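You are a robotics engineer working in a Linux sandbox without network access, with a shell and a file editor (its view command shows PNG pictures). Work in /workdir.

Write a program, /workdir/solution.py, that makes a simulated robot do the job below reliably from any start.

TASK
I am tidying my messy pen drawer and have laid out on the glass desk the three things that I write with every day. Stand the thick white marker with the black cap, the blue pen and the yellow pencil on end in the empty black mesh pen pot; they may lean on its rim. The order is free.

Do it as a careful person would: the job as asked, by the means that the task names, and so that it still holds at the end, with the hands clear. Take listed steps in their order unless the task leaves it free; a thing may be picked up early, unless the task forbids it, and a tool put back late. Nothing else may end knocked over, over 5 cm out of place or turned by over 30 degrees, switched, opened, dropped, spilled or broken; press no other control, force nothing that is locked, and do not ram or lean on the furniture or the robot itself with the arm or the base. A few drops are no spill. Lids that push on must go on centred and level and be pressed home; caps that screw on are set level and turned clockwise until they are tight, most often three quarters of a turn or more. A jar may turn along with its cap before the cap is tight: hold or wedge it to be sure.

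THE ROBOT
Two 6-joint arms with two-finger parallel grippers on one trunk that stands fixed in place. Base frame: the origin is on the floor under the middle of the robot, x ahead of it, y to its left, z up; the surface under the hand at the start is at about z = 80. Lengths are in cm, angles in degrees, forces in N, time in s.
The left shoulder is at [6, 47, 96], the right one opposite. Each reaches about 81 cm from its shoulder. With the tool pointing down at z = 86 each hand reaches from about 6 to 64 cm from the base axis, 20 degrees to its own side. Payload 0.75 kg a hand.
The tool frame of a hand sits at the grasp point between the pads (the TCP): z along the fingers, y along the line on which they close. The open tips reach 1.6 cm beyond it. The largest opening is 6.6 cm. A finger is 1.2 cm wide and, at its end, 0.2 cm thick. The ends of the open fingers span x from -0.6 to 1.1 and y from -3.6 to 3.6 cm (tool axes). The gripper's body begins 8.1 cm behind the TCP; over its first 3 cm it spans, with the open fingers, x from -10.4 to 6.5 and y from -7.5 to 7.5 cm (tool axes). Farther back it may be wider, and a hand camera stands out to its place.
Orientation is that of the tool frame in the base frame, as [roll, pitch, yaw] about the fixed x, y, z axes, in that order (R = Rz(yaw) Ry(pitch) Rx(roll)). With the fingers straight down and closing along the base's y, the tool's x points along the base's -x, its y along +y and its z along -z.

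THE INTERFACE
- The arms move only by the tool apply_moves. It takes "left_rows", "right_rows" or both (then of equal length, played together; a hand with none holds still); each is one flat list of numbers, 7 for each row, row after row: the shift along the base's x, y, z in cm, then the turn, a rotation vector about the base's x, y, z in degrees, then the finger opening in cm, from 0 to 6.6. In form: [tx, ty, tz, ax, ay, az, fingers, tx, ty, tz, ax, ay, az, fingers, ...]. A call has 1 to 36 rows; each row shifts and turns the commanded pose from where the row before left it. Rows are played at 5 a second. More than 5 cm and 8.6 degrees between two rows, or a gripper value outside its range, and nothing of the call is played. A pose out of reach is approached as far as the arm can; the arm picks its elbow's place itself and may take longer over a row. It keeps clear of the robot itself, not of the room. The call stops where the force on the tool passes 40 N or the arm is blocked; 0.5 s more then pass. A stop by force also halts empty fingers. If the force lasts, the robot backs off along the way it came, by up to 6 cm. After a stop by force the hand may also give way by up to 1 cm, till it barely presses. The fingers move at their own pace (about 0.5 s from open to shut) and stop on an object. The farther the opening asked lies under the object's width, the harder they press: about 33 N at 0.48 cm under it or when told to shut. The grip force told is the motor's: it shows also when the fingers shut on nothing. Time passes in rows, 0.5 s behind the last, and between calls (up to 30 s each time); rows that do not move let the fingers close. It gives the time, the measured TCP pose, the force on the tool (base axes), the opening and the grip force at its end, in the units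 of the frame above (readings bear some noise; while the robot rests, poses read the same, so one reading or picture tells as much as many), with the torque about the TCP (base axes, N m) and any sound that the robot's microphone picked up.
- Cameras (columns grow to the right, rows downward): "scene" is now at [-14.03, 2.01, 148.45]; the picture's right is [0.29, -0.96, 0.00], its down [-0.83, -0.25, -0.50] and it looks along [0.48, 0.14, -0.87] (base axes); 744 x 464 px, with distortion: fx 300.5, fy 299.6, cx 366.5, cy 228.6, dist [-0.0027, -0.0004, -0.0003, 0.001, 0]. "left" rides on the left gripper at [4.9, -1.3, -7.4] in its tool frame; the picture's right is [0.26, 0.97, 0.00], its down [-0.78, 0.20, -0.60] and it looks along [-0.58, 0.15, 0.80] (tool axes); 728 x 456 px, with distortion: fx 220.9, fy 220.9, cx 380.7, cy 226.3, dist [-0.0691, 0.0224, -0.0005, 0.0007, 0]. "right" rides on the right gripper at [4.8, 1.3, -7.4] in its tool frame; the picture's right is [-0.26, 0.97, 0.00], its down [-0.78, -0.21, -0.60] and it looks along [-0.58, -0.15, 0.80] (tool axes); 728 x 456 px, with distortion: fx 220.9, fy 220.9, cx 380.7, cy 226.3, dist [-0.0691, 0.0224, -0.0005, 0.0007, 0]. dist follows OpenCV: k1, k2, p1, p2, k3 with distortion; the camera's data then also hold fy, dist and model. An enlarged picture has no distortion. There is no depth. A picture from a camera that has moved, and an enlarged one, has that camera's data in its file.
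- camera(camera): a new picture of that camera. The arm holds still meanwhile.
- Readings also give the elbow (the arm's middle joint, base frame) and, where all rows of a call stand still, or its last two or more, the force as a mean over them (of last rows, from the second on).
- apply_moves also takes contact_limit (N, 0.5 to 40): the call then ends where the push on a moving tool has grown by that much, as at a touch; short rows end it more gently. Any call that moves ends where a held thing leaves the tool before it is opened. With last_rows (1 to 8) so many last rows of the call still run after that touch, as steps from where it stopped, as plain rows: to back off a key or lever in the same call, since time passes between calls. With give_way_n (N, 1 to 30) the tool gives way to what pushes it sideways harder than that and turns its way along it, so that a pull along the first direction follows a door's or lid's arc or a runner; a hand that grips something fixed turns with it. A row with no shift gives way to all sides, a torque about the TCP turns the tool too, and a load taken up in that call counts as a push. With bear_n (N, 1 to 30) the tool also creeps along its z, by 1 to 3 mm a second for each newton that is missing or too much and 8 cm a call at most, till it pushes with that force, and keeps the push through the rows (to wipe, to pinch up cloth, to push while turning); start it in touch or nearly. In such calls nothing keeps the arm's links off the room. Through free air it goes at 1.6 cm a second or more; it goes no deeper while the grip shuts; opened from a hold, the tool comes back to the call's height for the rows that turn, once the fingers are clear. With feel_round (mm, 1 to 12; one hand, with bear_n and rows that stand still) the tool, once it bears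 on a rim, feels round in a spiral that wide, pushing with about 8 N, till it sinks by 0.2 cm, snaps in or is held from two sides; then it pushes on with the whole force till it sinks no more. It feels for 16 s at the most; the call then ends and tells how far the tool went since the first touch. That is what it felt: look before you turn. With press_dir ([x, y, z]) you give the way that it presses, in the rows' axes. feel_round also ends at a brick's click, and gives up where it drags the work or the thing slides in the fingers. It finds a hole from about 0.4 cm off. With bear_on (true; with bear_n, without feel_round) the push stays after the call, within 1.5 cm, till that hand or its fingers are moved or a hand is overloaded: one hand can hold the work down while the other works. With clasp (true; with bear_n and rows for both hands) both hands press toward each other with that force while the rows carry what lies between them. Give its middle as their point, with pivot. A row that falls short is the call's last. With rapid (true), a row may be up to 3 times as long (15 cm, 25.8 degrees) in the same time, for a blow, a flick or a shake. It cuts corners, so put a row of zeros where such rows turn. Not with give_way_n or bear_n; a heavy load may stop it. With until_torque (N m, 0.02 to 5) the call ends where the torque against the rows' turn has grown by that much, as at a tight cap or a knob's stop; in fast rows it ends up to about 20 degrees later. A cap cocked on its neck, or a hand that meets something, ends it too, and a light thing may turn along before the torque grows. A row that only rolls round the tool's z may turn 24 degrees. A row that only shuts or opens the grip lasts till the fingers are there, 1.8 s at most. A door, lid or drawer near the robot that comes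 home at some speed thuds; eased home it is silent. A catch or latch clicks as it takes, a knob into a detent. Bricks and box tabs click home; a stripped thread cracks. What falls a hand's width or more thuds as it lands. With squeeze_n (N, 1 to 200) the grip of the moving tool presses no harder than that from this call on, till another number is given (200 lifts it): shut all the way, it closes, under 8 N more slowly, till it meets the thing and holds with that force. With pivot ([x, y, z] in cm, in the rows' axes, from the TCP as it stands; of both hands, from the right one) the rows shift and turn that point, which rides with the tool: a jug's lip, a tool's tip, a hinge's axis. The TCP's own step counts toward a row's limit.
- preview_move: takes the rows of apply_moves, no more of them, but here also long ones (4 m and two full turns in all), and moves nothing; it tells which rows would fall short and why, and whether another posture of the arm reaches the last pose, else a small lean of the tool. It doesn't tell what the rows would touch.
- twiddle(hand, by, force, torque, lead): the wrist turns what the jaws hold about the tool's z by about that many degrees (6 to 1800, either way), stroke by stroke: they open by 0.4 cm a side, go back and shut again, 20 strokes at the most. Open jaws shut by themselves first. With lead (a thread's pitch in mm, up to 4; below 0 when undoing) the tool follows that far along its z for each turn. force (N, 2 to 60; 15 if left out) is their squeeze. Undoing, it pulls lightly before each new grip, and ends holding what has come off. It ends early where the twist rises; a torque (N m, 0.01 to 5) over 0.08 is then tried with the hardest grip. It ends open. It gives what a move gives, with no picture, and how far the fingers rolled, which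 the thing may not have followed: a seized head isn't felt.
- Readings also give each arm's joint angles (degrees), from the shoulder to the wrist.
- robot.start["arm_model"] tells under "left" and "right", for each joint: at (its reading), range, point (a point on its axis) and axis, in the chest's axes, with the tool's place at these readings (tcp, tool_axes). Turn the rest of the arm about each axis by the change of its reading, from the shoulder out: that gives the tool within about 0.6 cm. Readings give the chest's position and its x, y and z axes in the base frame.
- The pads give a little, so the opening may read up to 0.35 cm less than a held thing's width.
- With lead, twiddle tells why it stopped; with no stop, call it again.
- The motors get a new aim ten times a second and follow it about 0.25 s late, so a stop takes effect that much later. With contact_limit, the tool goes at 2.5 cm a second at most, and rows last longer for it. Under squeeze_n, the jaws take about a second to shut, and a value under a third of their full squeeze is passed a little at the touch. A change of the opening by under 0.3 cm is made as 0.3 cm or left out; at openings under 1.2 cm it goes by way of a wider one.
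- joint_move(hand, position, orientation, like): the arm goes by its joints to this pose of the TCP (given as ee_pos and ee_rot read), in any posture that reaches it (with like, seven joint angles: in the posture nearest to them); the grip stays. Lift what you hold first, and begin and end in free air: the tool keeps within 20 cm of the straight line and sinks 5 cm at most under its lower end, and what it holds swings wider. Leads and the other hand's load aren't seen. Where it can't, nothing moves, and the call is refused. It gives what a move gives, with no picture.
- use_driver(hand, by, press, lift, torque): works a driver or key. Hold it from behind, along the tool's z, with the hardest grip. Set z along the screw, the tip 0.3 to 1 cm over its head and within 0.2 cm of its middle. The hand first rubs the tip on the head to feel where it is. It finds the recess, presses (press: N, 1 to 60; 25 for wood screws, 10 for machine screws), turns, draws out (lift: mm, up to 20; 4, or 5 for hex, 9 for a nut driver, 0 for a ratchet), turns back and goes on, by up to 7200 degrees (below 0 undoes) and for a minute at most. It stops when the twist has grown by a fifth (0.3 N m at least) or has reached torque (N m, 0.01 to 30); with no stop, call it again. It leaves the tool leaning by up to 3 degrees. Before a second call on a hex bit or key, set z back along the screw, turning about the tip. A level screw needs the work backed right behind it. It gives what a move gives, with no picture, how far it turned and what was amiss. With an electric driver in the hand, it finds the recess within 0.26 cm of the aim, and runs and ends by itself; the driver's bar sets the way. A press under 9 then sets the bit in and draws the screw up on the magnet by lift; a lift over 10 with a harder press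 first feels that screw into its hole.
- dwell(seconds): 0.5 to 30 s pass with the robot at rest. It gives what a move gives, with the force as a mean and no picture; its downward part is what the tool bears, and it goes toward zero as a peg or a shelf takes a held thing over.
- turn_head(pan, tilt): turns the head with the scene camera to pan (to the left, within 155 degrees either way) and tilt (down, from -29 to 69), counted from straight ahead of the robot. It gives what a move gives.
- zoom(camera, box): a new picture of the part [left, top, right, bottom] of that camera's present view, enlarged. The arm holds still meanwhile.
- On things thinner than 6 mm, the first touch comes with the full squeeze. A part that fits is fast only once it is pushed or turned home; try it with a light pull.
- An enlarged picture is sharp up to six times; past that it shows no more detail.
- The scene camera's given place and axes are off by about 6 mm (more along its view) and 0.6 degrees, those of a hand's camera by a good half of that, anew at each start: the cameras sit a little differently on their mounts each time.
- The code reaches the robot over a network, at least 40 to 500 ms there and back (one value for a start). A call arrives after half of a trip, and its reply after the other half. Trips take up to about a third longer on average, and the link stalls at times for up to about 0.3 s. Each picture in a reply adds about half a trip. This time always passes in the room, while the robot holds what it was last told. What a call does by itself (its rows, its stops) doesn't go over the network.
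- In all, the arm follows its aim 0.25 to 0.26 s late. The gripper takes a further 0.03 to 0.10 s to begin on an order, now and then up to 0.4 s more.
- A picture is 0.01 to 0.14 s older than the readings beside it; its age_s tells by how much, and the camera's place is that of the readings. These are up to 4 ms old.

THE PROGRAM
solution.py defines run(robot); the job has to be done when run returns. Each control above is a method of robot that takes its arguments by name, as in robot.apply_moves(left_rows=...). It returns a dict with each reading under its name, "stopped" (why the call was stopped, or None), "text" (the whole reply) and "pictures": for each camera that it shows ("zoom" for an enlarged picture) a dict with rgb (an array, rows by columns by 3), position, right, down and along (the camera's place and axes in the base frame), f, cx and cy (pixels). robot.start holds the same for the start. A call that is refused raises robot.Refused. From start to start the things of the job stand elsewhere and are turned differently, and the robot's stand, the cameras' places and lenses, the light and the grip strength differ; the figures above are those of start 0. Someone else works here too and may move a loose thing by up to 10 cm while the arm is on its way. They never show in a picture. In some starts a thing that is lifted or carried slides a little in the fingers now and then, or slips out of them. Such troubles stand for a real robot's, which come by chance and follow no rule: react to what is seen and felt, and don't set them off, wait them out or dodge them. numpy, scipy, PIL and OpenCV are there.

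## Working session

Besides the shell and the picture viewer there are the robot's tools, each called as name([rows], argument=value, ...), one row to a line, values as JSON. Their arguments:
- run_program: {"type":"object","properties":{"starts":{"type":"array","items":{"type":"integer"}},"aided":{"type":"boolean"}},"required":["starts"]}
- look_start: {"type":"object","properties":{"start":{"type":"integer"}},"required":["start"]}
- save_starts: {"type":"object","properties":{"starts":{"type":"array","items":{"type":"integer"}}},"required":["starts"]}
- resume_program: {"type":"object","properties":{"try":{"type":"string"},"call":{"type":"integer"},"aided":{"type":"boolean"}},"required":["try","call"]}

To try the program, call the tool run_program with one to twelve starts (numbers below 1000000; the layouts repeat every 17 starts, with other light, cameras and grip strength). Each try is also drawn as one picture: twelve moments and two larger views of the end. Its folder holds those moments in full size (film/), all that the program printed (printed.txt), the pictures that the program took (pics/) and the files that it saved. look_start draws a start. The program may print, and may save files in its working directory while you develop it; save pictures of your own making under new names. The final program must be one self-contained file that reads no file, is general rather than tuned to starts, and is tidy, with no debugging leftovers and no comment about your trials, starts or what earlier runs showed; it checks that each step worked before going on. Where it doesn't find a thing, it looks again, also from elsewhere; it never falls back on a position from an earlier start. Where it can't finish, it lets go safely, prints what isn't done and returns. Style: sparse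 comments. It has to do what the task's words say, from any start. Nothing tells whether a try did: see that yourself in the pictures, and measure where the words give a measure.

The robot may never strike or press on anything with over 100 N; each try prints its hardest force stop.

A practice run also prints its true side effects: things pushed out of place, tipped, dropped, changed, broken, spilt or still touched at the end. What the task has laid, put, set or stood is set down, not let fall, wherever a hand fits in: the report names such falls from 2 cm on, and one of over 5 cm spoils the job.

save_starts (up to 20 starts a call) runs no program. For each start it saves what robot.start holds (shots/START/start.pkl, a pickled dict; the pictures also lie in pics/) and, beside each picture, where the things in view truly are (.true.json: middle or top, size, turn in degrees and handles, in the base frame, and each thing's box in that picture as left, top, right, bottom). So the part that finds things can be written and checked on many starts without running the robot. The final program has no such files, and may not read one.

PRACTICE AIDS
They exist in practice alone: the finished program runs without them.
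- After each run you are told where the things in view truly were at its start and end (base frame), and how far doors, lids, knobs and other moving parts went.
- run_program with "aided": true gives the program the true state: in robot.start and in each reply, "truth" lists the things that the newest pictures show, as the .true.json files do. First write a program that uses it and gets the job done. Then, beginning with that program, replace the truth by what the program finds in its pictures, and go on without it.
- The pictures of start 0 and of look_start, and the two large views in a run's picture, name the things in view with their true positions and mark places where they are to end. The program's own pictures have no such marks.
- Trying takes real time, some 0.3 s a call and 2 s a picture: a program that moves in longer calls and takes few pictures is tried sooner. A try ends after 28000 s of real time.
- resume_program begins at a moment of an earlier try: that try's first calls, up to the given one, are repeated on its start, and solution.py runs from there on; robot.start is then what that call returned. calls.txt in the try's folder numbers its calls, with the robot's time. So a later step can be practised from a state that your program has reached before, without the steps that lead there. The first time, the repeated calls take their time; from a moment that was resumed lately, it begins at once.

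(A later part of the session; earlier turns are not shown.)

```bash
cd /workdir && cat build.sh && wc -l src/*.py && cat src/a_head.py src/b_vision.py
```

```text
#!/bin/bash
cd /workdir; cat src/a_head.py src/b_vision.py src/c_plan.py src/d_arm.py src/e_job.py > final.py
if [ "$1" = dev ]; then cat final.py src/z_dev.py > solution.py; else cp final.py solution.py; fi
python3 -m py_compile solution.py; date
   92 src/a_head.py
  124 src/aided.py
  306 src/b_vision.py
  207 src/c_plan.py
  160 src/d_arm.py
  415 src/e_job.py
   88 src/kin.py
   73 src/z_dev.py
 1465 total
"""Stand the marker, the blue pen and the pencil in the mesh pen pot.

Lengths are in cm and angles in degrees, in the base frame unless said otherwise.
"""
import copy
import itertools
from collections import namedtuple

import cv2
import numpy as np
from scipy.spatial.transform import Rotation

UP = np.array([0.0, 0.0, 1.0])
DESK_Z = 80.0
DESK_MIDDLE = np.array([42.0, -3.0, DESK_Z])
POT_RADIUS, POT_INNER, POT_HEIGHT, POT_FLOOR = 4.0, 3.7, 9.8, 0.4
UPPER_ARM, FOREARM, HAND_LENGTH = 30.6, 30.0, 20.0
FINGER_REACH, FINGER_HALF_WIDTH, WIDE_OPEN, RELEASE_GAP = 1.6, 0.55, 6.6, 1.5

# zones: (colour, from, to) along the pen; grips: distance of the grip from either end.
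Pen = namedtuple("Pen", "name length radius zones grips")
PENS = (
    Pen("marker", 13.5, 0.87, (("black", 0, 0.8), ("white", 0.8, 8.7), ("black", 8.7, 13.5)), (1.9, 1.9)),
    Pen("blue pen", 14.2, 0.48, (("blue", 1.0, 9.2), ("black", 9.2, 12.6)), (2.3, 3.0)),
    Pen("pencil", 17.2, 0.38, (("pink", 0, 1.05), ("yellow", 2.3, 15.5)), (3.2, 3.2)),
)


def norm(v):
    return np.linalg.norm(v, axis=-1)


def unit(v):
    return v / np.maximum(norm(v), 1e-9)[..., None]


def dot(a, b):
    return (a * b).sum(-1)


def ramp(x, zero, one):
    return np.clip((x - zero) / (one - zero), 0, 1)


def heading(degrees):
    a = np.radians(degrees)
    return np.stack([np.cos(a), np.sin(a), 0 * a], -1)


def bearing(v):
    return np.degrees(np.arctan2(v[..., 1], v[..., 0]))


def turn(axis, degrees):
    return Rotation.from_rotvec(axis * degrees, degrees=True).as_matrix()


def turn_onto(a, b):
    """The smallest rotation that takes direction a to direction b."""
    axis = np.cross(a, b)
    return turn(unit(axis), np.degrees(np.arctan2(norm(axis), a @ b)))


def angle_between(r1, r2):
    return np.degrees(np.arccos(np.clip(((r1 * r2).sum((-1, -2)) - 1) / 2, -1, 1)))


def spread(reach, step):
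    n = int(round(reach / step))
    return np.arange(-n, n + 1) * step


def grid(*axes):
    return np.stack(np.meshgrid(*axes, indexing="ij"), -1).reshape(-1, len(axes))


def segment_distance(points, ends):
    along = ends[1] - ends[0]
    t = np.clip((points - ends[0]) @ along / (along @ along), 0, 1)
    return norm(points - ends[0] - t[..., None] * along)


def finger_points(opening, side):
    """Points on the outline of one finger, in the tool frame."""
    points = []
    for back in range(8):
        flare = 0.37 * min(back, 6)
        for x in np.linspace(-1, 1, 2 + back // 2) * (FINGER_HALF_WIDTH + flare):
            points += [[x, side * (opening / 2 + y), FINGER_REACH - back] for y in (0, 0.2 + flare)]
    return np.array(points)


# ---------------------------------------------------------------- seeing

NEUTRAL = 0.35
ACROSS = np.array([-1.0, -0.6, 0.0, 0.6, 1.0], np.float32)


class View:
    """A picture as a pinhole camera with planes of log brightness, blueness, redness and visibility."""

    def __init__(self, picture, blur=0.7):
        rgb = picture["rgb"].astype(np.float32)
        seen = np.ones(rgb.shape[:2], np.float32)
        self.position = np.array(picture["position"], float)
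        self.axes = np.array([picture["right"], picture["down"], picture["along"]], float)
        self.lens = np.array([[picture["f"], 0, picture["cx"]],
                              [0, picture.get("fy", picture["f"]), picture["cy"]], [0, 0, 1.0]])
        if "dist" in picture:
            rgb, seen = (cv2.undistort(a, self.lens, np.array(picture["dist"], float)) for a in (rgb, seen))
        red, green, blue = np.moveaxis(np.log(cv2.GaussianBlur(rgb, (0, 0), blur) + 8), -1, 0)
        self.planes = np.dstack([(red + green + blue) / 3, blue - (red + green) / 2, red - green, seen, np.ones_like(seen)])

    def hide(self, points):
        """Marks what lies behind the convex hull of the points as not seen."""
        points = points[(points - self.position) @ self.axes[2] > 0.5]
        mask = np.ones(self.planes.shape[:2], np.uint8)
        cv2.fillConvexPoly(mask, cv2.convexHull(self.pixels(points).astype(np.int32)), 0)
        self.planes[..., 3] *= mask

    def discount(self, before):
        """Plays down whatever already looked the same in an earlier, wider view from the same camera."""
        warp = self.lens @ self.axes @ np.linalg.inv(before.lens @ before.axes)
        old = cv2.warpPerspective(before.planes, warp, self.planes.shape[1::-1])
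        change = cv2.GaussianBlur(self.planes[..., :3] - old[..., :3], (0, 0), 1.5)
        known, level = old[..., 3] > 0.99, (old[..., 0] * 4).astype(int)
        for value in np.unique(level[known]):
            alike = known & (level == value)
            change[alike] -= np.median(change[alike], 0)
        self.planes[..., 4] = np.where(known, 0.05 + 0.95 * ramp(norm(change), 0.08, 0.25), 1)

    def moved(self, rotation, shift=0.0):
        view = copy.copy(self)
        view.axes, view.position = self.axes @ rotation.T, self.position + shift
        return view

    def pixels(self, points):
        h = (points - self.position).astype(np.float32) @ (self.lens @ self.axes).T.astype(np.float32)
        return h[..., :2] / np.maximum(h[..., 2:], 0.01)

    def sample(self, points):
        pixels = self.pixels(points).reshape(-1, 2)
        padded = np.resize(pixels, (len(pixels) // 1024 + 1, 1024, 2))
        values = cv2.remap(self.planes, np.clip(padded, -9, 9999), None, cv2.INTER_LINEAR)
        return values.reshape(-1, 5)[:len(pixels)].reshape(*points.shape[:-1], 5)


def tint(samples, colour):
    """A measure that is higher on that colour than on what is around."""
    light, blue, red = samples[..., 0], samples[..., 1], samples[..., 2]
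    if colour == "yellow":
        return -blue - 1.2 * red
    if colour == "blue":
        return blue - 0.5 * red
    if colour == "pink":
        return 2 * red + blue
    return 0.5 * light if colour == "white" else -0.5 * light


def colour_match(samples, colour):
    """From 0 to 1, whether the samples can be of that colour, in shade or overexposed."""
    light, blue = samples[..., 0], samples[..., 1]
    if colour == "white":
        return ramp(light, 4.2, 4.7) * ramp(abs(blue + 0.1), 0.55, 0.35)
    if colour == "black":
        return ramp(light, 4.95, 4.3) * ramp(abs(blue), 0.6, 0.4)
    return ramp(tint(samples, colour), 0.12, 0.45) * ramp(light, 3.0, 3.5)


def bar_evidence(across, colour):
    """How well five samples across a bar (flank, three on it, flank) show it in that colour."""
    def bold(values):
        # A highlight may wash the colour out of one of the three.
        return sum(values) / 3 if colour == "white" else (sum(values) / 3 + np.maximum.reduce(values)) / 2

    match = bold([colour_match(s, colour) for s in across[1:4]])
    if colour == "white":
        steps = [norm(across[a][..., :3] - across[b][..., :3]) for a, b in ((0, 1), (4, 3))]
    else:
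        inside = bold([tint(s, colour) for s in across[1:4]])
        steps = [inside - tint(across[a], colour) for a in (0, 4)]
    left, right = (ramp(step, 0.03, 0.28) for step in steps)
    base = 0.3 if colour == "white" else 0.05
    edges = base + (1 - base) * (0.25 * (left + right) + 0.5 * np.minimum(left, right))
    return NEUTRAL + across[1][..., 3] * across[3][..., 3] * (match * edges * across[2][..., 4] - NEUTRAL)


def blend_zones(pen, values):
    """The weighted geometric mean of the zones' evidence, so that none can be missing."""
    weights = np.sqrt([last - first for _, first, last in pen.zones])
    return np.exp(sum(w * np.log(v + 0.15) for w, v in zip(weights / weights.sum(), values))) - 0.15


def flank_offset(view, pen, point):
    return 1.2 * pen.radius + 1.6 * norm(point - view.position) / view.lens[0, 0]


def pen_score(view, pen, ends):
    """From 0 to 1, how well the view shows the pen between each pair of ends (n, 2, 3)."""
    if len(ends) > 2000:
        return np.concatenate([pen_score(view, pen, part) for part in np.array_split(ends, len(ends) // 2000 + 1)])
    start, along = ends[:, 0], (ends[:, 1] - ends[:, 0]) / pen.length
    side = unit(np.cross(along, start - view.position))
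    facing = unit(np.cross(along, side))
    offsets = ACROSS * pen.radius
    offsets[[0, 4]] = ACROSS[[0, 4]] * flank_offset(view, pen, ends.mean((0, 1)))
    surface = (start + offsets[:, None, None] * side
               + pen.radius * np.sqrt(1 - ACROSS ** 2)[:, None, None] * facing)[:, :, None]
    zones, borders = [], []
    for colour, first, last in pen.zones:
        stations = np.linspace(first + 0.25, last - 0.25, 2 + int((last - first) / 0.8))
        zones.append(bar_evidence(view.sample(surface + stations[:, None] * along[:, None]), colour).mean(-1))
        stations = np.array([first + 0.25, last - 0.25, first - 0.25, last + 0.25])
        samples = view.sample(surface[1:4] + stations[:, None] * along[:, None])
        level, seen = tint(samples, colour).mean(0), samples[..., 3].min(0)
        step = ramp(level[:, :2] - level[:, 2:], 0.03, 0.4)
        borders.append((NEUTRAL + seen[:, :2] * seen[:, 2:] * (step - NEUTRAL)).mean(-1))
    return blend_zones(pen, zones) * (0.6 + 0.4 * np.mean(borders, 0))


def stereo_score(views, pen, ends):
    first, second = (np.maximum(pen_score(view, pen, ends), 0) + 0.05 for view in views)
    return np.sqrt(first * second) - 0.05


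def improve(score, ends, moves, reach, step):
    """Tries every mix of the given moves (each a shift of the two ends) and keeps the best."""
    trials = ends + np.tensordot(grid(*[spread(reach, step)] * len(moves)), np.array(moves), 1)
    scores = score(trials)
    return trials[scores.argmax()], scores.max()


def each_end(direction):
    return [[direction, 0 * direction], [0 * direction, direction]]


def distinct(candidates, apart, count):
    kept = []
    for ends in candidates:
        if all(norm(ends - other).max() > apart for other in kept):
            kept.append(ends)
            if len(kept) == count:
                break
    return kept


def sweep_desk(view, pen, centre, reach):
    """Rough places of a pen lying within reach of centre, the likeliest first."""
    pitch, found = 0.25, []
    line = spread(reach + pen.length / 2, pitch)
    middle = np.array([centre[0], centre[1], DESK_Z + pen.radius])
    inner = np.flatnonzero(abs(line) <= reach)
    for yaw in range(0, 180, 4):
        along, side = heading(yaw), heading(yaw + 90)
        plane = middle + line[inner, None, None] * side + line[None, :, None] * along
        offsets = ACROSS * pen.radius
        offsets[[0, 4]] = ACROSS[[0, 4]] * flank_offset(view, pen, middle)
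        offsets /= np.sqrt(1 - min(0.8, (side @ unit(middle - view.position)) ** 2))
        across = [view.sample(plane + offset * side) for offset in offsets]
        sums = {colour: np.pad(bar_evidence(across, colour).cumsum(1), ((0, 0), (1, 1)), "edge")
                for colour in {zone[0] for zone in pen.zones}}
        for way in (1, -1):
            zones = []
            for colour, first, last in pen.zones:
                a, b = (np.clip(inner + int(round(way * (s - pen.length / 2) / pitch)), 0, len(line)) for s in (first, last))
                zones.append(abs(sums[colour][:, b] - sums[colour][:, a]) / np.maximum(abs(b - a), 1).astype(np.float32))
            score = blend_zones(pen, zones)
            row, column = np.unravel_index(score.argmax(), score.shape)
            found.append((score.max(), plane[row, inner[column]] + np.outer([-way, way], along) * pen.length / 2))
    return [ends for _, ends in sorted(found, key=lambda f: -f[0])]


def fit_lying(view, pen, ends, reach, give):
    """Fits a pen on the desk within reach of the given ends. Its length may seem off by twice give."""
    def score(trials):
        stretch = abs(norm(trials[:, 1] - trials[:, 0]) - pen.length)
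        return pen_score(view, pen, trials) - 0.1 * (stretch / (2 * give)) ** 4

    along = unit(ends[1] - ends[0])
    ends = ends.mean(0) + np.outer([-0.5, 0.5], along) * pen.length
    sideways = spread(reach, 0.2)
    trials = ends + np.tensordot(grid(sideways, sideways, spread(reach + 0.5, 0.7)),
                                 each_end(np.cross(UP, along)) + [[along, along]], 1)
    ends = trials[score(trials).argmax()]
    for step in (0.15, 0.06):
        along = unit(ends[1] - ends[0])
        ends, _ = improve(score, ends, each_end(along), 12 * step, 1.2 * step)
        ends, best = improve(score, ends, each_end(np.cross(UP, along)), 3 * step, step)
    return ends, best


def find_lying(view, pen, centre, reach, give):
    """Places where the pen may lie on the desk, as (ends, score), the likeliest first."""
    rough = distinct(sweep_desk(view, pen, centre, reach), 1.5, 10)
    return sorted((fit_lying(view, pen, ends, 0.6, give) for ends in rough), key=lambda fit: -fit[1])


def polish(score, ends, length):
    """Refines a pen's place in space, keeping its length."""
    def keep_length(trials):
        along = unit(trials[..., 1, :] - trials[..., 0, :])[..., None, :]
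        return trials.mean(-2, keepdims=True) + along * [[-length / 2], [length / 2]]

    for step in (0.2, 0.08):
        along = unit(ends[1] - ends[0])
        side = unit(np.cross(along, [1.0, 0.0, 0.1]))
        ends, _ = improve(score, ends, [[along, along]], 12 * step, step)
        ends, best = improve(lambda t: score(keep_length(t)), ends,
                             each_end(side) + each_end(np.cross(along, side)), 2 * step, step)
        ends = keep_length(ends)
    return ends, best


def fit_held(views, pen, expected, top, reach):
    """Finds the held pen in two views. Its end number top is the one near the fingers."""
    def score(trials):
        stray = np.maximum(norm(trials[:, top] - expected[top]) - 1.5, 0)
        return stereo_score(views, pen, trials) - 0.02 * stray

    along = unit(expected[1] - expected[0])
    options = []
    for view, other in (views, views[::-1]):
        # Shifts along the other view's line of sight show in this view alone.
        sight = expected.mean(0) - other.position
        side = unit(sight - along * (sight @ along))
        moves = np.array(each_end(side))[[top, 1 - top]]
        shifts = np.tensordot(grid(spread(min(reach, 2.6), 0.2), spread(reach, 0.2)), moves, 1)
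        scores = np.max([pen_score(view, pen, expected + shifts + slide * along) for slide in spread(2.4, 0.8)], 0)
        options.append(distinct(shifts[np.argsort(-scores)[:400]], 0.9, 3))
    fits = [polish(score, expected + a + b, pen.length) for a, b in itertools.product(*options)]
    return max(fits, key=lambda fit: fit[1])


def fit_standing(views, pen, pot, tops=(0, 1)):
    """The likeliest place of the pen standing in the pot with one of the given ends up, and its score."""
    def score(trials):
        sunk = abs(trials[..., 2].min(1) - (DESK_Z + POT_FLOOR + 0.3 * pen.radius))
        return stereo_score(views, pen, trials) - 0.05 * np.maximum(sunk - 0.5, 0)

    disc = grid(spread(POT_INNER, 0.5), spread(POT_INNER, 0.5), [0.0])
    disc = disc[norm(disc) < POT_INNER - pen.radius + 0.5]
    feet = pot + np.repeat(disc, len(disc), 0) + (POT_FLOOR + 0.3 * pen.radius) * UP
    rims = pot + np.tile(disc, (len(disc), 1)) + POT_HEIGHT * UP
    upright = np.stack([feet, feet + unit(rims - feet) * pen.length], 1)
    trials = np.concatenate([upright if top else upright[:, ::-1] for top in tops])
    rough = distinct(trials[np.argsort(-score(trials))[:300]], 1.2, 4)
    return max((polish(score, ends, pen.length) for ends in rough), key=lambda fit: fit[1])


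def pot_score(view, feet):
    """From 0 to 1, how well the view shows the dark rim and base of a pot standing at each foot (n, 3)."""
    if len(feet) > 4000:
        return np.concatenate([pot_score(view, part) for part in np.array_split(feet, len(feet) // 4000 + 1)])
    around = heading(np.arange(0, 360, 10))

    def ring(radius, height):
        samples = view.sample(feet[:, None] + radius * around + height * UP)
        return np.where(samples[..., 3] > 0.9, samples[..., 0], np.nan)

    def darker(a, b):
        return np.nan_to_num(ramp(b - a, 0.0, 0.5))

    inner, rim, outer = (ring(POT_RADIUS + d, POT_HEIGHT - 0.2) for d in (-0.75, -0.2, 0.35))
    base, beside = ring(POT_RADIUS - 0.3, 0.3), ring(POT_RADIUS + 0.45, 0.3)
    dark = np.nan_to_num(ramp(rim, 4.9, 4.4))
    rim_score = (dark * (0.4 * darker(rim, inner) + 0.6 * darker(rim, outer))).mean(1)
    base_score = (darker(base, beside) * np.nan_to_num(ramp(base, 4.9, 4.4))).mean(1)
    return 0.6 * rim_score + 0.4 * base_score


def find_pot(view, centre, reach):
    foot = np.array([centre[0], centre[1], DESK_Z])
    for span, step in ((reach, 0.25), (0.3, 0.06)):
        feet = foot + grid(spread(span, step), spread(span, step), [0.0])
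        scores = pot_score(view, feet)
        foot = feet[scores.argmax()]
    return foot, scores.max()


def align_on_pot(view, pot):
    """Turns and shifts a hand's view, whose pose is only roughly known, till it shows the pot where it stands."""
    rim = pot + POT_HEIGHT * UP
    for span, step, depths, rolls in ((4.6, 0.2, spread(1.5, 1.5), spread(4, 4)),
                                      (0.3, 0.1, spread(1.2, 0.4), spread(4, 1))):
        ray = unit(rim - view.position)
        side = unit(np.cross(ray, UP))
        shifts = grid(spread(span, step), spread(span, step), depths) @ [side, np.cross(ray, side), ray]
        fits = []
        for roll in rolls:
            rolled = view.moved(turn(ray, roll))
            scores = pot_score(rolled, pot + shifts)
            fits.append((scores.max(), rolled, shifts[scores.argmax()]))
        score, view, shift = max(fits, key=lambda fit: fit[0])
        seen = rim + shift - view.position
        view = view.moved(turn_onto(seen, ray), ray * (norm(rim - view.position) - norm(seen)))
    return view, score
```

```bash
cd /workdir && cat src/c_plan.py src/d_arm.py
```

```text
# ---------------------------------------------------------------- planning

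# top: the end to be gripped; side: +1 with the hand's camera under the leaning tool, -1 with it on top.
Grasp = namedtuple("Grasp", "top side tilt roll skew")
Lane = namedtuple("Lane", "foot up")

BODY_POINTS = np.array(
    [[x, y, z] for x in (-2, 1, 3.6) for y in np.linspace(-7.5, 7.5, 7) for z in (-6.8, -10)]
    + [[6.5, y, z] for y in (-2.2, 2.2) for z in (-7, -9)]
    + [[x, y, z] for x, z in ((-10.4, -9.4), (-8.4, -10), (-6.2, -11), (-10, -12.5)) for y in (-2.2, 0, 2.2)]
    + [[x, y, z] for x in (-3, 3) for y in (-3, 3) for z in (-13, -17, -21)])


def hand_points(opening):
    return np.vstack([BODY_POINTS, finger_points(opening, 1), finger_points(opening, -1)])


def posed(points, position, rotation):
    return points @ np.swapaxes(rotation, -1, -2) + position[..., None, :]


def leaning_tool(azimuth, tilt, side=1):
    """The tool pointing down, tipped by tilt toward the azimuth."""
    out = heading(azimuth)
    z = np.sin(np.radians(tilt)) * out - np.cos(np.radians(tilt)) * UP
    y = side * np.cross(UP, out)
    return np.column_stack([np.cross(y, z), y, z])


def posture(shoulder, position, rotation):
    """Waist, rise of the upper arm, rise of the forearm, forearm roll, wrist bend and wrist roll."""
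    y, z = rotation[..., 1], rotation[..., 2]
    wrist = position - HAND_LENGTH * z - shoulder
    span = np.clip(norm(wrist), 1, UPPER_ARM + FOREARM)
    out = heading(bearing(wrist))
    rise = (np.arctan2(wrist[..., 2], dot(wrist, out))
            + np.arccos(np.clip((UPPER_ARM ** 2 + span ** 2 - FOREARM ** 2) / (2 * UPPER_ARM * span), -1, 1)))
    forearm = unit(wrist - UPPER_ARM * (np.cos(rise)[..., None] * out + np.sin(rise)[..., None] * UP))
    left, hinge = np.cross(UP, out), unit(np.cross(forearm, z))
    return np.degrees(np.stack([
        np.radians(bearing(wrist)), rise, np.arctan2(forearm[..., 2], dot(forearm, out)),
        np.arctan2(dot(left, z), dot(np.cross(left, forearm), z)), np.arccos(np.clip(dot(forearm, z), -1, 1)),
        np.arctan2(dot(np.cross(hinge, y), z), dot(hinge, y))], -1))


def tool_pose(shoulder, joints):
    out = heading(joints[0])
    left = np.cross(UP, out)
    upper, forearm = turn(left, -joints[1]) @ out, turn(left, -joints[2]) @ out
    hinge = turn(forearm, joints[3]) @ left
    z = turn(hinge, joints[4]) @ forearm
    y = turn(z, joints[5]) @ hinge
    return shoulder + UPPER_ARM * upper + FOREARM * forearm + HAND_LENGTH * z, np.column_stack([np.cross(y, z), y, z])


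def strain(shoulder, position, rotation):
    """A cost that grows toward the limits of the joints and is infinite beyond them."""
    _, rise, forearm, twist, bend, roll = np.moveaxis(posture(shoulder, position, rotation), -1, 0)
    elbow = rise - forearm
    spare = np.min([135 - rise, rise - 13, elbow - 20, 142 - elbow, 135 - abs(twist),
                    bend - 16, 120 - bend, 168 - abs(roll)], 0)
    cost = abs(twist) / 90 + abs(roll) / 300 + 1.5 * ramp(elbow, 60, 20) + 3 * ramp(spare, 14, 0)
    return np.where(spare > 0, cost, np.inf)


def within_reach(shoulder, position, rotation):
    """The position, drawn toward the shoulder's axis as far as the arm needs."""
    wrist = position - HAND_LENGTH * rotation[:, 2] - shoulder
    excess = norm(wrist[:2]) - np.sqrt(max((UPPER_ARM + FOREARM - 1.2) ** 2 - wrist[2] ** 2, 0))
    return position - max(excess, 0) * heading(bearing(wrist))


def clearance(points, pot, pens):
    """The gap between each set of points and the pot or the given pens."""
    gap = np.hypot(np.maximum(norm(points[..., :2] - pot[:2]) - POT_RADIUS, 0),
                   np.maximum(points[..., 2] - DESK_Z - POT_HEIGHT, 0))
    for pen, ends in pens.items():
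        gap = np.minimum(gap, segment_distance(points, ends) - pen.radius)
    return gap.min(-1)


def pick_opening(pen, grasp):
    return 2 * pen.radius + (2.8 if abs(grasp.roll) < 10 else 2.2)


def grasp_pose(pen, ends, grasp):
    """The tool's pose with the fingertips on the desk on either side of the pen."""
    top, foot = ends[grasp.top], ends[1 - grasp.top]
    grip = top + (foot - top) * pen.grips[grasp.top] / pen.length
    azimuth = bearing(foot - top) + grasp.skew
    rotation = turn(heading(azimuth), grasp.roll) @ leaning_tool(azimuth, grasp.tilt, grasp.side)
    height = tip_depth(rotation, 2 * pen.radius)
    return grip + rotation[:, 2] * (height - pen.radius) / rotation[2, 2], rotation


def tip_depth(rotation, opening):
    """How far the lowest fingertip lies under the tool's origin."""
    return abs(rotation[2]) @ [FINGER_HALF_WIDTH, opening / 2 + 0.1, FINGER_REACH]


def ends_in_hand(pen, grasp):
    """Where a grasp should leave the pen's two ends, in the tool frame."""
    ends = np.array([[0, 0, DESK_Z + pen.radius], [pen.length, 0, DESK_Z + pen.radius]])
    position, rotation = grasp_pose(pen, ends, grasp._replace(roll=0, skew=0))
    return (ends - position) @ rotation


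def hand_round(pen, held, top):
    """The opened hand's outline, placed by the pen, which is seen more exactly than the hand's pose is read."""
    grip = held[top] + unit(held[1 - top] - held[top]) * pen.grips[top]
    return hand_points(2 * pen.radius + RELEASE_GAP) + grip - [0, 0, FINGER_REACH - pen.radius + 0.2]


def free_lanes(pen, pot, standing):
    """For each way of leaning, the roomiest line into the pot, as (lane, cost)."""
    disc = grid(spread(POT_INNER, 0.3), spread(POT_INNER, 0.3), [0.0])
    feet = pot + disc[norm(disc) < POT_INNER - pen.radius] + POT_FLOOR * UP
    lanes = []
    for lean, azimuth in itertools.product((6, 13, 20), range(0, 360, 30)):
        up = turn(heading(azimuth + 90), lean) @ UP
        starts = feet + pen.radius * np.sin(np.radians(lean)) * UP
        line = starts[:, None] + np.arange(0, 20, 0.5)[:, None] * up
        inside = line[:, line[0, :, 2] < DESK_Z + POT_HEIGHT + 0.3]
        gap = POT_INNER - norm(inside[..., :2] - pot[:2]).max(1)
        for other, ends in standing.items():
            gap = np.minimum(gap, segment_distance(line, ends).min(1) - other.radius)
        room = gap.max() - pen.radius
        lanes.append((Lane(starts[gap.argmax()], up), 6 * max(1.3 - room, 0) + (1.2 if lean < 10 else 0)))
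    return lanes


def lane_pose(lane, held, top, rotation, height):
    """The tool's pose, turned least from rotation, that holds the pen in the lane with its foot at a height."""
    rotation = turn_onto(rotation @ unit(held[top] - held[1 - top]), lane.up) @ rotation
    foot = lane.foot + lane.up * (height - lane.foot[2]) / lane.up[2]
    return foot - rotation @ held[1 - top], rotation


def entry_height(standing):
    return max([DESK_Z + POT_HEIGHT + 1] + [ends[:, 2].max() for ends in standing.values()]) + 2


def plan_insertion(shoulder, pen, held, top, pot, standing, lanes, eye, near=None):
    """The best (cost, lane, tool rotation) for standing the held pen in the pot, in sight of the eye."""
    points = hand_round(pen, held, top)
    best = (np.inf, None, None)
    for lane, lane_cost in lanes:
        _, first = lane_pose(lane, held, top, np.eye(3) if near is None else near, lane.foot[2])
        rotations = Rotation.from_rotvec(np.outer(np.arange(0, 360, 15), lane.up), degrees=True).as_matrix() @ first
        positions = lane.foot - rotations @ held[1 - top]
        raised = positions + lane.up * (entry_height(standing) - lane.foot[2]) / lane.up[2]
        costs = lane_cost + np.maximum(strain(shoulder, positions, rotations), strain(shoulder, raised, rotations))
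        if near is not None:
            costs = costs + angle_between(rotations, near) / 15
        for i in np.flatnonzero(costs < best[0]):
            hand = posed(points, positions[i], rotations[i])
            gap = clearance(np.vstack([hand, hand + 2 * lane.up]), pot, standing)
            sight = segment_distance(hand[:len(BODY_POINTS)], np.array([lane.foot + 8 * lane.up, eye])).min()
            cost = costs[i] + 2 * max(2 - gap, 0) + 10 * max(0.7 - gap, 0) + 0.6 * max(4 - sight, 0)
            if gap > 0.15 and hand[:, 2].min() > DESK_Z + 4 and cost < best[0]:
                best = (cost, lane, rotations[i])
    return best


def plan_grasp(arms, pen, ends, pot, standing, lying, eye, tried):
    """The best (arm, grasp) for taking the pen from the desk to the pot, or None."""
    lanes = free_lanes(pen, pot, standing)
    others = {other: place for other, place in {**lying, **standing}.items() if other != pen}
    best, best_cost = None, np.inf
    for arm, top, side, tilt in itertools.product(arms, (0, 1), (-1, 1), (28, 34, 20, 10, 0)):
        options = []
        for roll, skew in itertools.product((0, 8, -8, 16, -16, 24, -24), (0, 9, -9, 18, -18)):
            grasp = Grasp(top, side, tilt, roll, skew)
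            position, rotation = grasp_pose(pen, ends, grasp)
            cost = (abs(roll) / 7 + (roll / 16) ** 2 + abs(skew) / 6 + abs(tilt - 28) / 12 + 3 * (side > 0)
                    + (pen.grips[top] - min(pen.grips)) + 1.5 * tried.count((arm, top))
                    + strain(arm.shoulder, position + np.outer([0, 4], UP), rotation).max())
            if cost < best_cost:
                hand = posed(hand_points(pick_opening(pen, grasp)), position, rotation)
                gap = clearance(np.vstack([hand + rise * UP for rise in (0, 3, 6, 9)]), pot, others)
                lowest = hand[:len(BODY_POINTS), 2].min() - DESK_Z
                trunk = norm(hand[:, :2] - arm.shoulder[:2]).min()
                if gap > 0.5 and lowest > 2 and trunk > 13:
                    options.append((cost + 2.5 * max(3 - gap, 0) + max(5 - lowest, 0) + ramp(trunk, 18, 13), grasp))
        if options and min(options)[0] < best_cost:
            cost, grasp = min(options)
            cost += plan_insertion(arm.shoulder, pen, ends_in_hand(pen, grasp), top, pot, standing, lanes, eye)[0]
            if cost < best_cost:
                best, best_cost = (arm, grasp), cost
    return best


def plan_watch(shoulder, pot, eye, busy):
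    """A pose from which a hand's camera sees the pot from the side, clear of the busy points."""
    options = []
    for offset, tilt, distance in itertools.product(range(55, 130, 10), (50, 42), (18, 21)):
        azimuth = bearing(eye - pot) - np.sign(shoulder[1]) * offset
        rotation = leaning_tool(azimuth + 180, tilt)
        position = pot + distance * heading(azimuth) + 23 * UP
        gap = norm(posed(hand_points(WIDE_OPEN), position, rotation)[:, None] - busy).min()
        sight = np.array([position - 8 * rotation[:, 2], pot + 14 * UP + 5 * heading(azimuth)])
        cost = (strain(shoulder, position, rotation) + abs(offset - 90) / 15 + (distance - 18) / 3 + (50 - tilt) / 8
                + 2 * max(9 - gap, 0) + max(4 - segment_distance(busy, sight).min(), 0))
        options.append((cost, position, rotation))
    return min(options, key=lambda option: option[0])[1:]


# ---------------------------------------------------------------- moving

SLACK = 4.0
JOINT_RANGE = ([-180, -90, -90, -140, 10, -172], [180, 138, 90, 140, 119, 172])


class Trouble(Exception):
    """A step did not work; the job looks again and starts that pen anew."""


class Arm:
    def __init__(self, robot, name):
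        self.robot, self.name = robot, name
        self.shoulder = np.add(robot.start["arm_model"][name]["point"][1], robot.start["chest position"])
        self.opening = WIDE_OPEN
        self.pen = None
        self.held = None  # the ends of the held pen, in the tool frame
        self.slack = SLACK  # how much of a move down the joints' friction may still swallow
        self.read(robot.start)

    def read(self, reply):
        self.position = np.array(reply[self.name + "_ee_pos"], float)
        self.rotation = Rotation.from_euler("xyz", reply[self.name + "_ee_rot"], degrees=True).as_matrix()
        self.width = reply[self.name + "_grip_width"]
        self.push = reply[self.name + "_force"][2]

    def outline(self):
        """Points on the hand and on what it holds, in the tool frame."""
        points = hand_points(max(self.width, self.opening))
        return points if self.pen is None else np.vstack([points, np.linspace(*self.held, 12)])

    def points(self):
        return posed(self.outline(), self.position, self.rotation)

    def held_ends(self):
        return posed(self.held, self.position, self.rotation)

    def note_held(self, ends):
        self.held = (ends - self.position) @ self.rotation

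    def play(self, steps, rest=1):
        """Plays steps (shift and turn), then rows at rest, and checks that nothing stopped or slipped out."""
        rows = [[*map(float, step), float(self.opening)] for step in list(steps) + [np.zeros(6)] * rest]
        for row in rows:
            self.slack = np.clip(self.slack + row[2], 0, SLACK)
        for first in range(0, len(rows), 36):
            reply = self.robot.apply_moves(**{self.name + "_rows": sum(rows[first:first + 36], [])})
            self.read(reply)
            if self.pen is not None and self.width < 0.8 * self.pen.radius:
                pen, self.pen = self.pen, None
                raise Trouble(f"the {pen.name} left the fingers")
            if reply["stopped"]:
                raise Trouble(f"the {self.name} arm {reply['stopped']}")
            if "out of reach" in reply["text"]:
                break

    def follow(self, path, speed=2.5, rest=2):
        """Goes along a finely sampled path of poses, at up to speed per row."""
        steps, (position, rotation) = [], path[0]
        for here, ahead in zip(path[1:], path[2:] + [None]):
            if ahead is None or norm(ahead[0] - position) > speed or angle_between(ahead[1], rotation) > 7.5:
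                steps.append(np.r_[here[0] - position, Rotation.from_matrix(here[1] @ rotation.T).as_rotvec(degrees=True)])
                position, rotation = here
        self.play(steps, rest)

    def glide(self, position, rotation=None, speed=2.5):
        """Moves straight."""
        rotation = self.rotation if rotation is None else rotation
        self.follow(straight((self.position, self.rotation), (position, rotation)), speed)

    def settle(self, position, rotation, tolerance=0.2, rounds=3):
        """Makes up for what the soft joints fall short, but never upward: that would only slacken them."""
        for _ in range(rounds):
            error = position - self.position
            error[2] = min(error[2], 0) if error[2] < 0.8 else error[2]
            if norm(error) < tolerance and angle_between(rotation, self.rotation) < 1.2:
                break
            self.glide(self.position + error, rotation)

    def raised(self, pose, height):
        """The joint angles nearest to the pose lifted to that height."""
        position, rotation = pose
        position = within_reach(self.shoulder, position + max(height - position[2], 0) * UP, rotation)
        return np.clip(posture(self.shoulder, position, rotation), *JOINT_RANGE)

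    def way(self, goal, pot, pens):
        """A path up, across by the joints, and down: the lowest one that clears everything."""
        start, outline = (self.position, self.rotation), self.outline()
        ways = []
        for height in (93, 96, 99, 102, 105, 108, 112):
            joints = np.linspace(self.raised(start, height), self.raised(goal, height), 160)
            across = [tool_pose(self.shoulder, q) for q in joints]
            swept = np.array([posed(outline, *pose) for pose in across[::4]])
            spare = min(clearance(swept, pot, pens).min() - 2.5, swept[..., 2].min() - DESK_Z - POT_HEIGHT - 0.5, 0)
            ways.append((spare - 0.02 * height, straight(start, across[0]) + across + straight(across[-1], goal)))
        return max(ways, key=lambda way: way[0])[1]

    def travel(self, position, rotation, pot, pens):
        for _ in range(3):
            self.follow(self.way((position, rotation), pot, pens))
            if norm(position - self.position) < 6 and angle_between(rotation, self.rotation) < 15:
                return
        raise Trouble(f"the {self.name} arm does not get there")

    def touch_down(self, direction, limit, target):
        """Steps down the line through target till the tool stalls; tells whether it did so within the limit."""
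        origin = target - direction * ((target - self.position) @ direction)
        depth, friction, stalls = 0.0, 4.5, 0
        for _ in range(int((limit + SLACK) / 0.3) + 6):
            aside = origin + depth * direction - self.position
            taut = self.slack < 0.6
            self.play([np.r_[0.3 * direction + 0.4 * aside, 0, 0, 0]])
            progress = (self.position - origin) @ direction - depth
            depth += progress
            if progress > 0.2:
                friction = max(friction, self.push)
            stalls = stalls + taut if progress < 0.1 else 0
            if stalls == 3 or (progress < 0.1 and self.push > friction + 3.5):
                return True
            if depth > limit:
                break
        return False

    def ease_off(self):
        """Takes the weight off the fingertips without lifting them."""
        for _ in range(8):
            if self.push < 3.5:
                break
            self.play([np.r_[0.25 * UP, 0, 0, 0]])

    def hop(self, shift):
        """Lifts off the desk, shifts, and comes most of the way down again."""
        rise = SLACK + 1 + norm(shift)
        self.play([np.r_[step, 0, 0, 0] for step in [rise / 4 * UP] * 4 + [0 * UP, shift, 0 * UP]
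                   + [(2 - rise) / 5 * UP] * 5], 2)

    def set_fingers(self, opening):
        self.opening = opening
        self.play([], 4)

    def let_go(self):
        self.pen = None
        self.set_fingers(min(self.width + RELEASE_GAP, WIDE_OPEN))

    def look(self, box=None):
        """The view of this hand's camera, with the fingers masked."""
        reply = self.robot.camera(camera=self.name) if box is None else self.robot.zoom(camera=self.name, box=box)
        view = View(reply["pictures"][self.name if box is None else "zoom"], blur=0.9)
        for side in (1, -1):
            view.hide(posed(finger_points(self.width, side), self.position, self.rotation))
        return view


def straight(start, goal):
    twist = Rotation.from_matrix(goal[1] @ start[1].T).as_rotvec()
    count = 2 + int(norm(goal[0] - start[0]) / 0.25 + np.degrees(norm(twist)))
    return [(start[0] + t * (goal[0] - start[0]), Rotation.from_rotvec(t * twist).as_matrix() @ start[1])
            for t in np.linspace(0, 1, count)]
```

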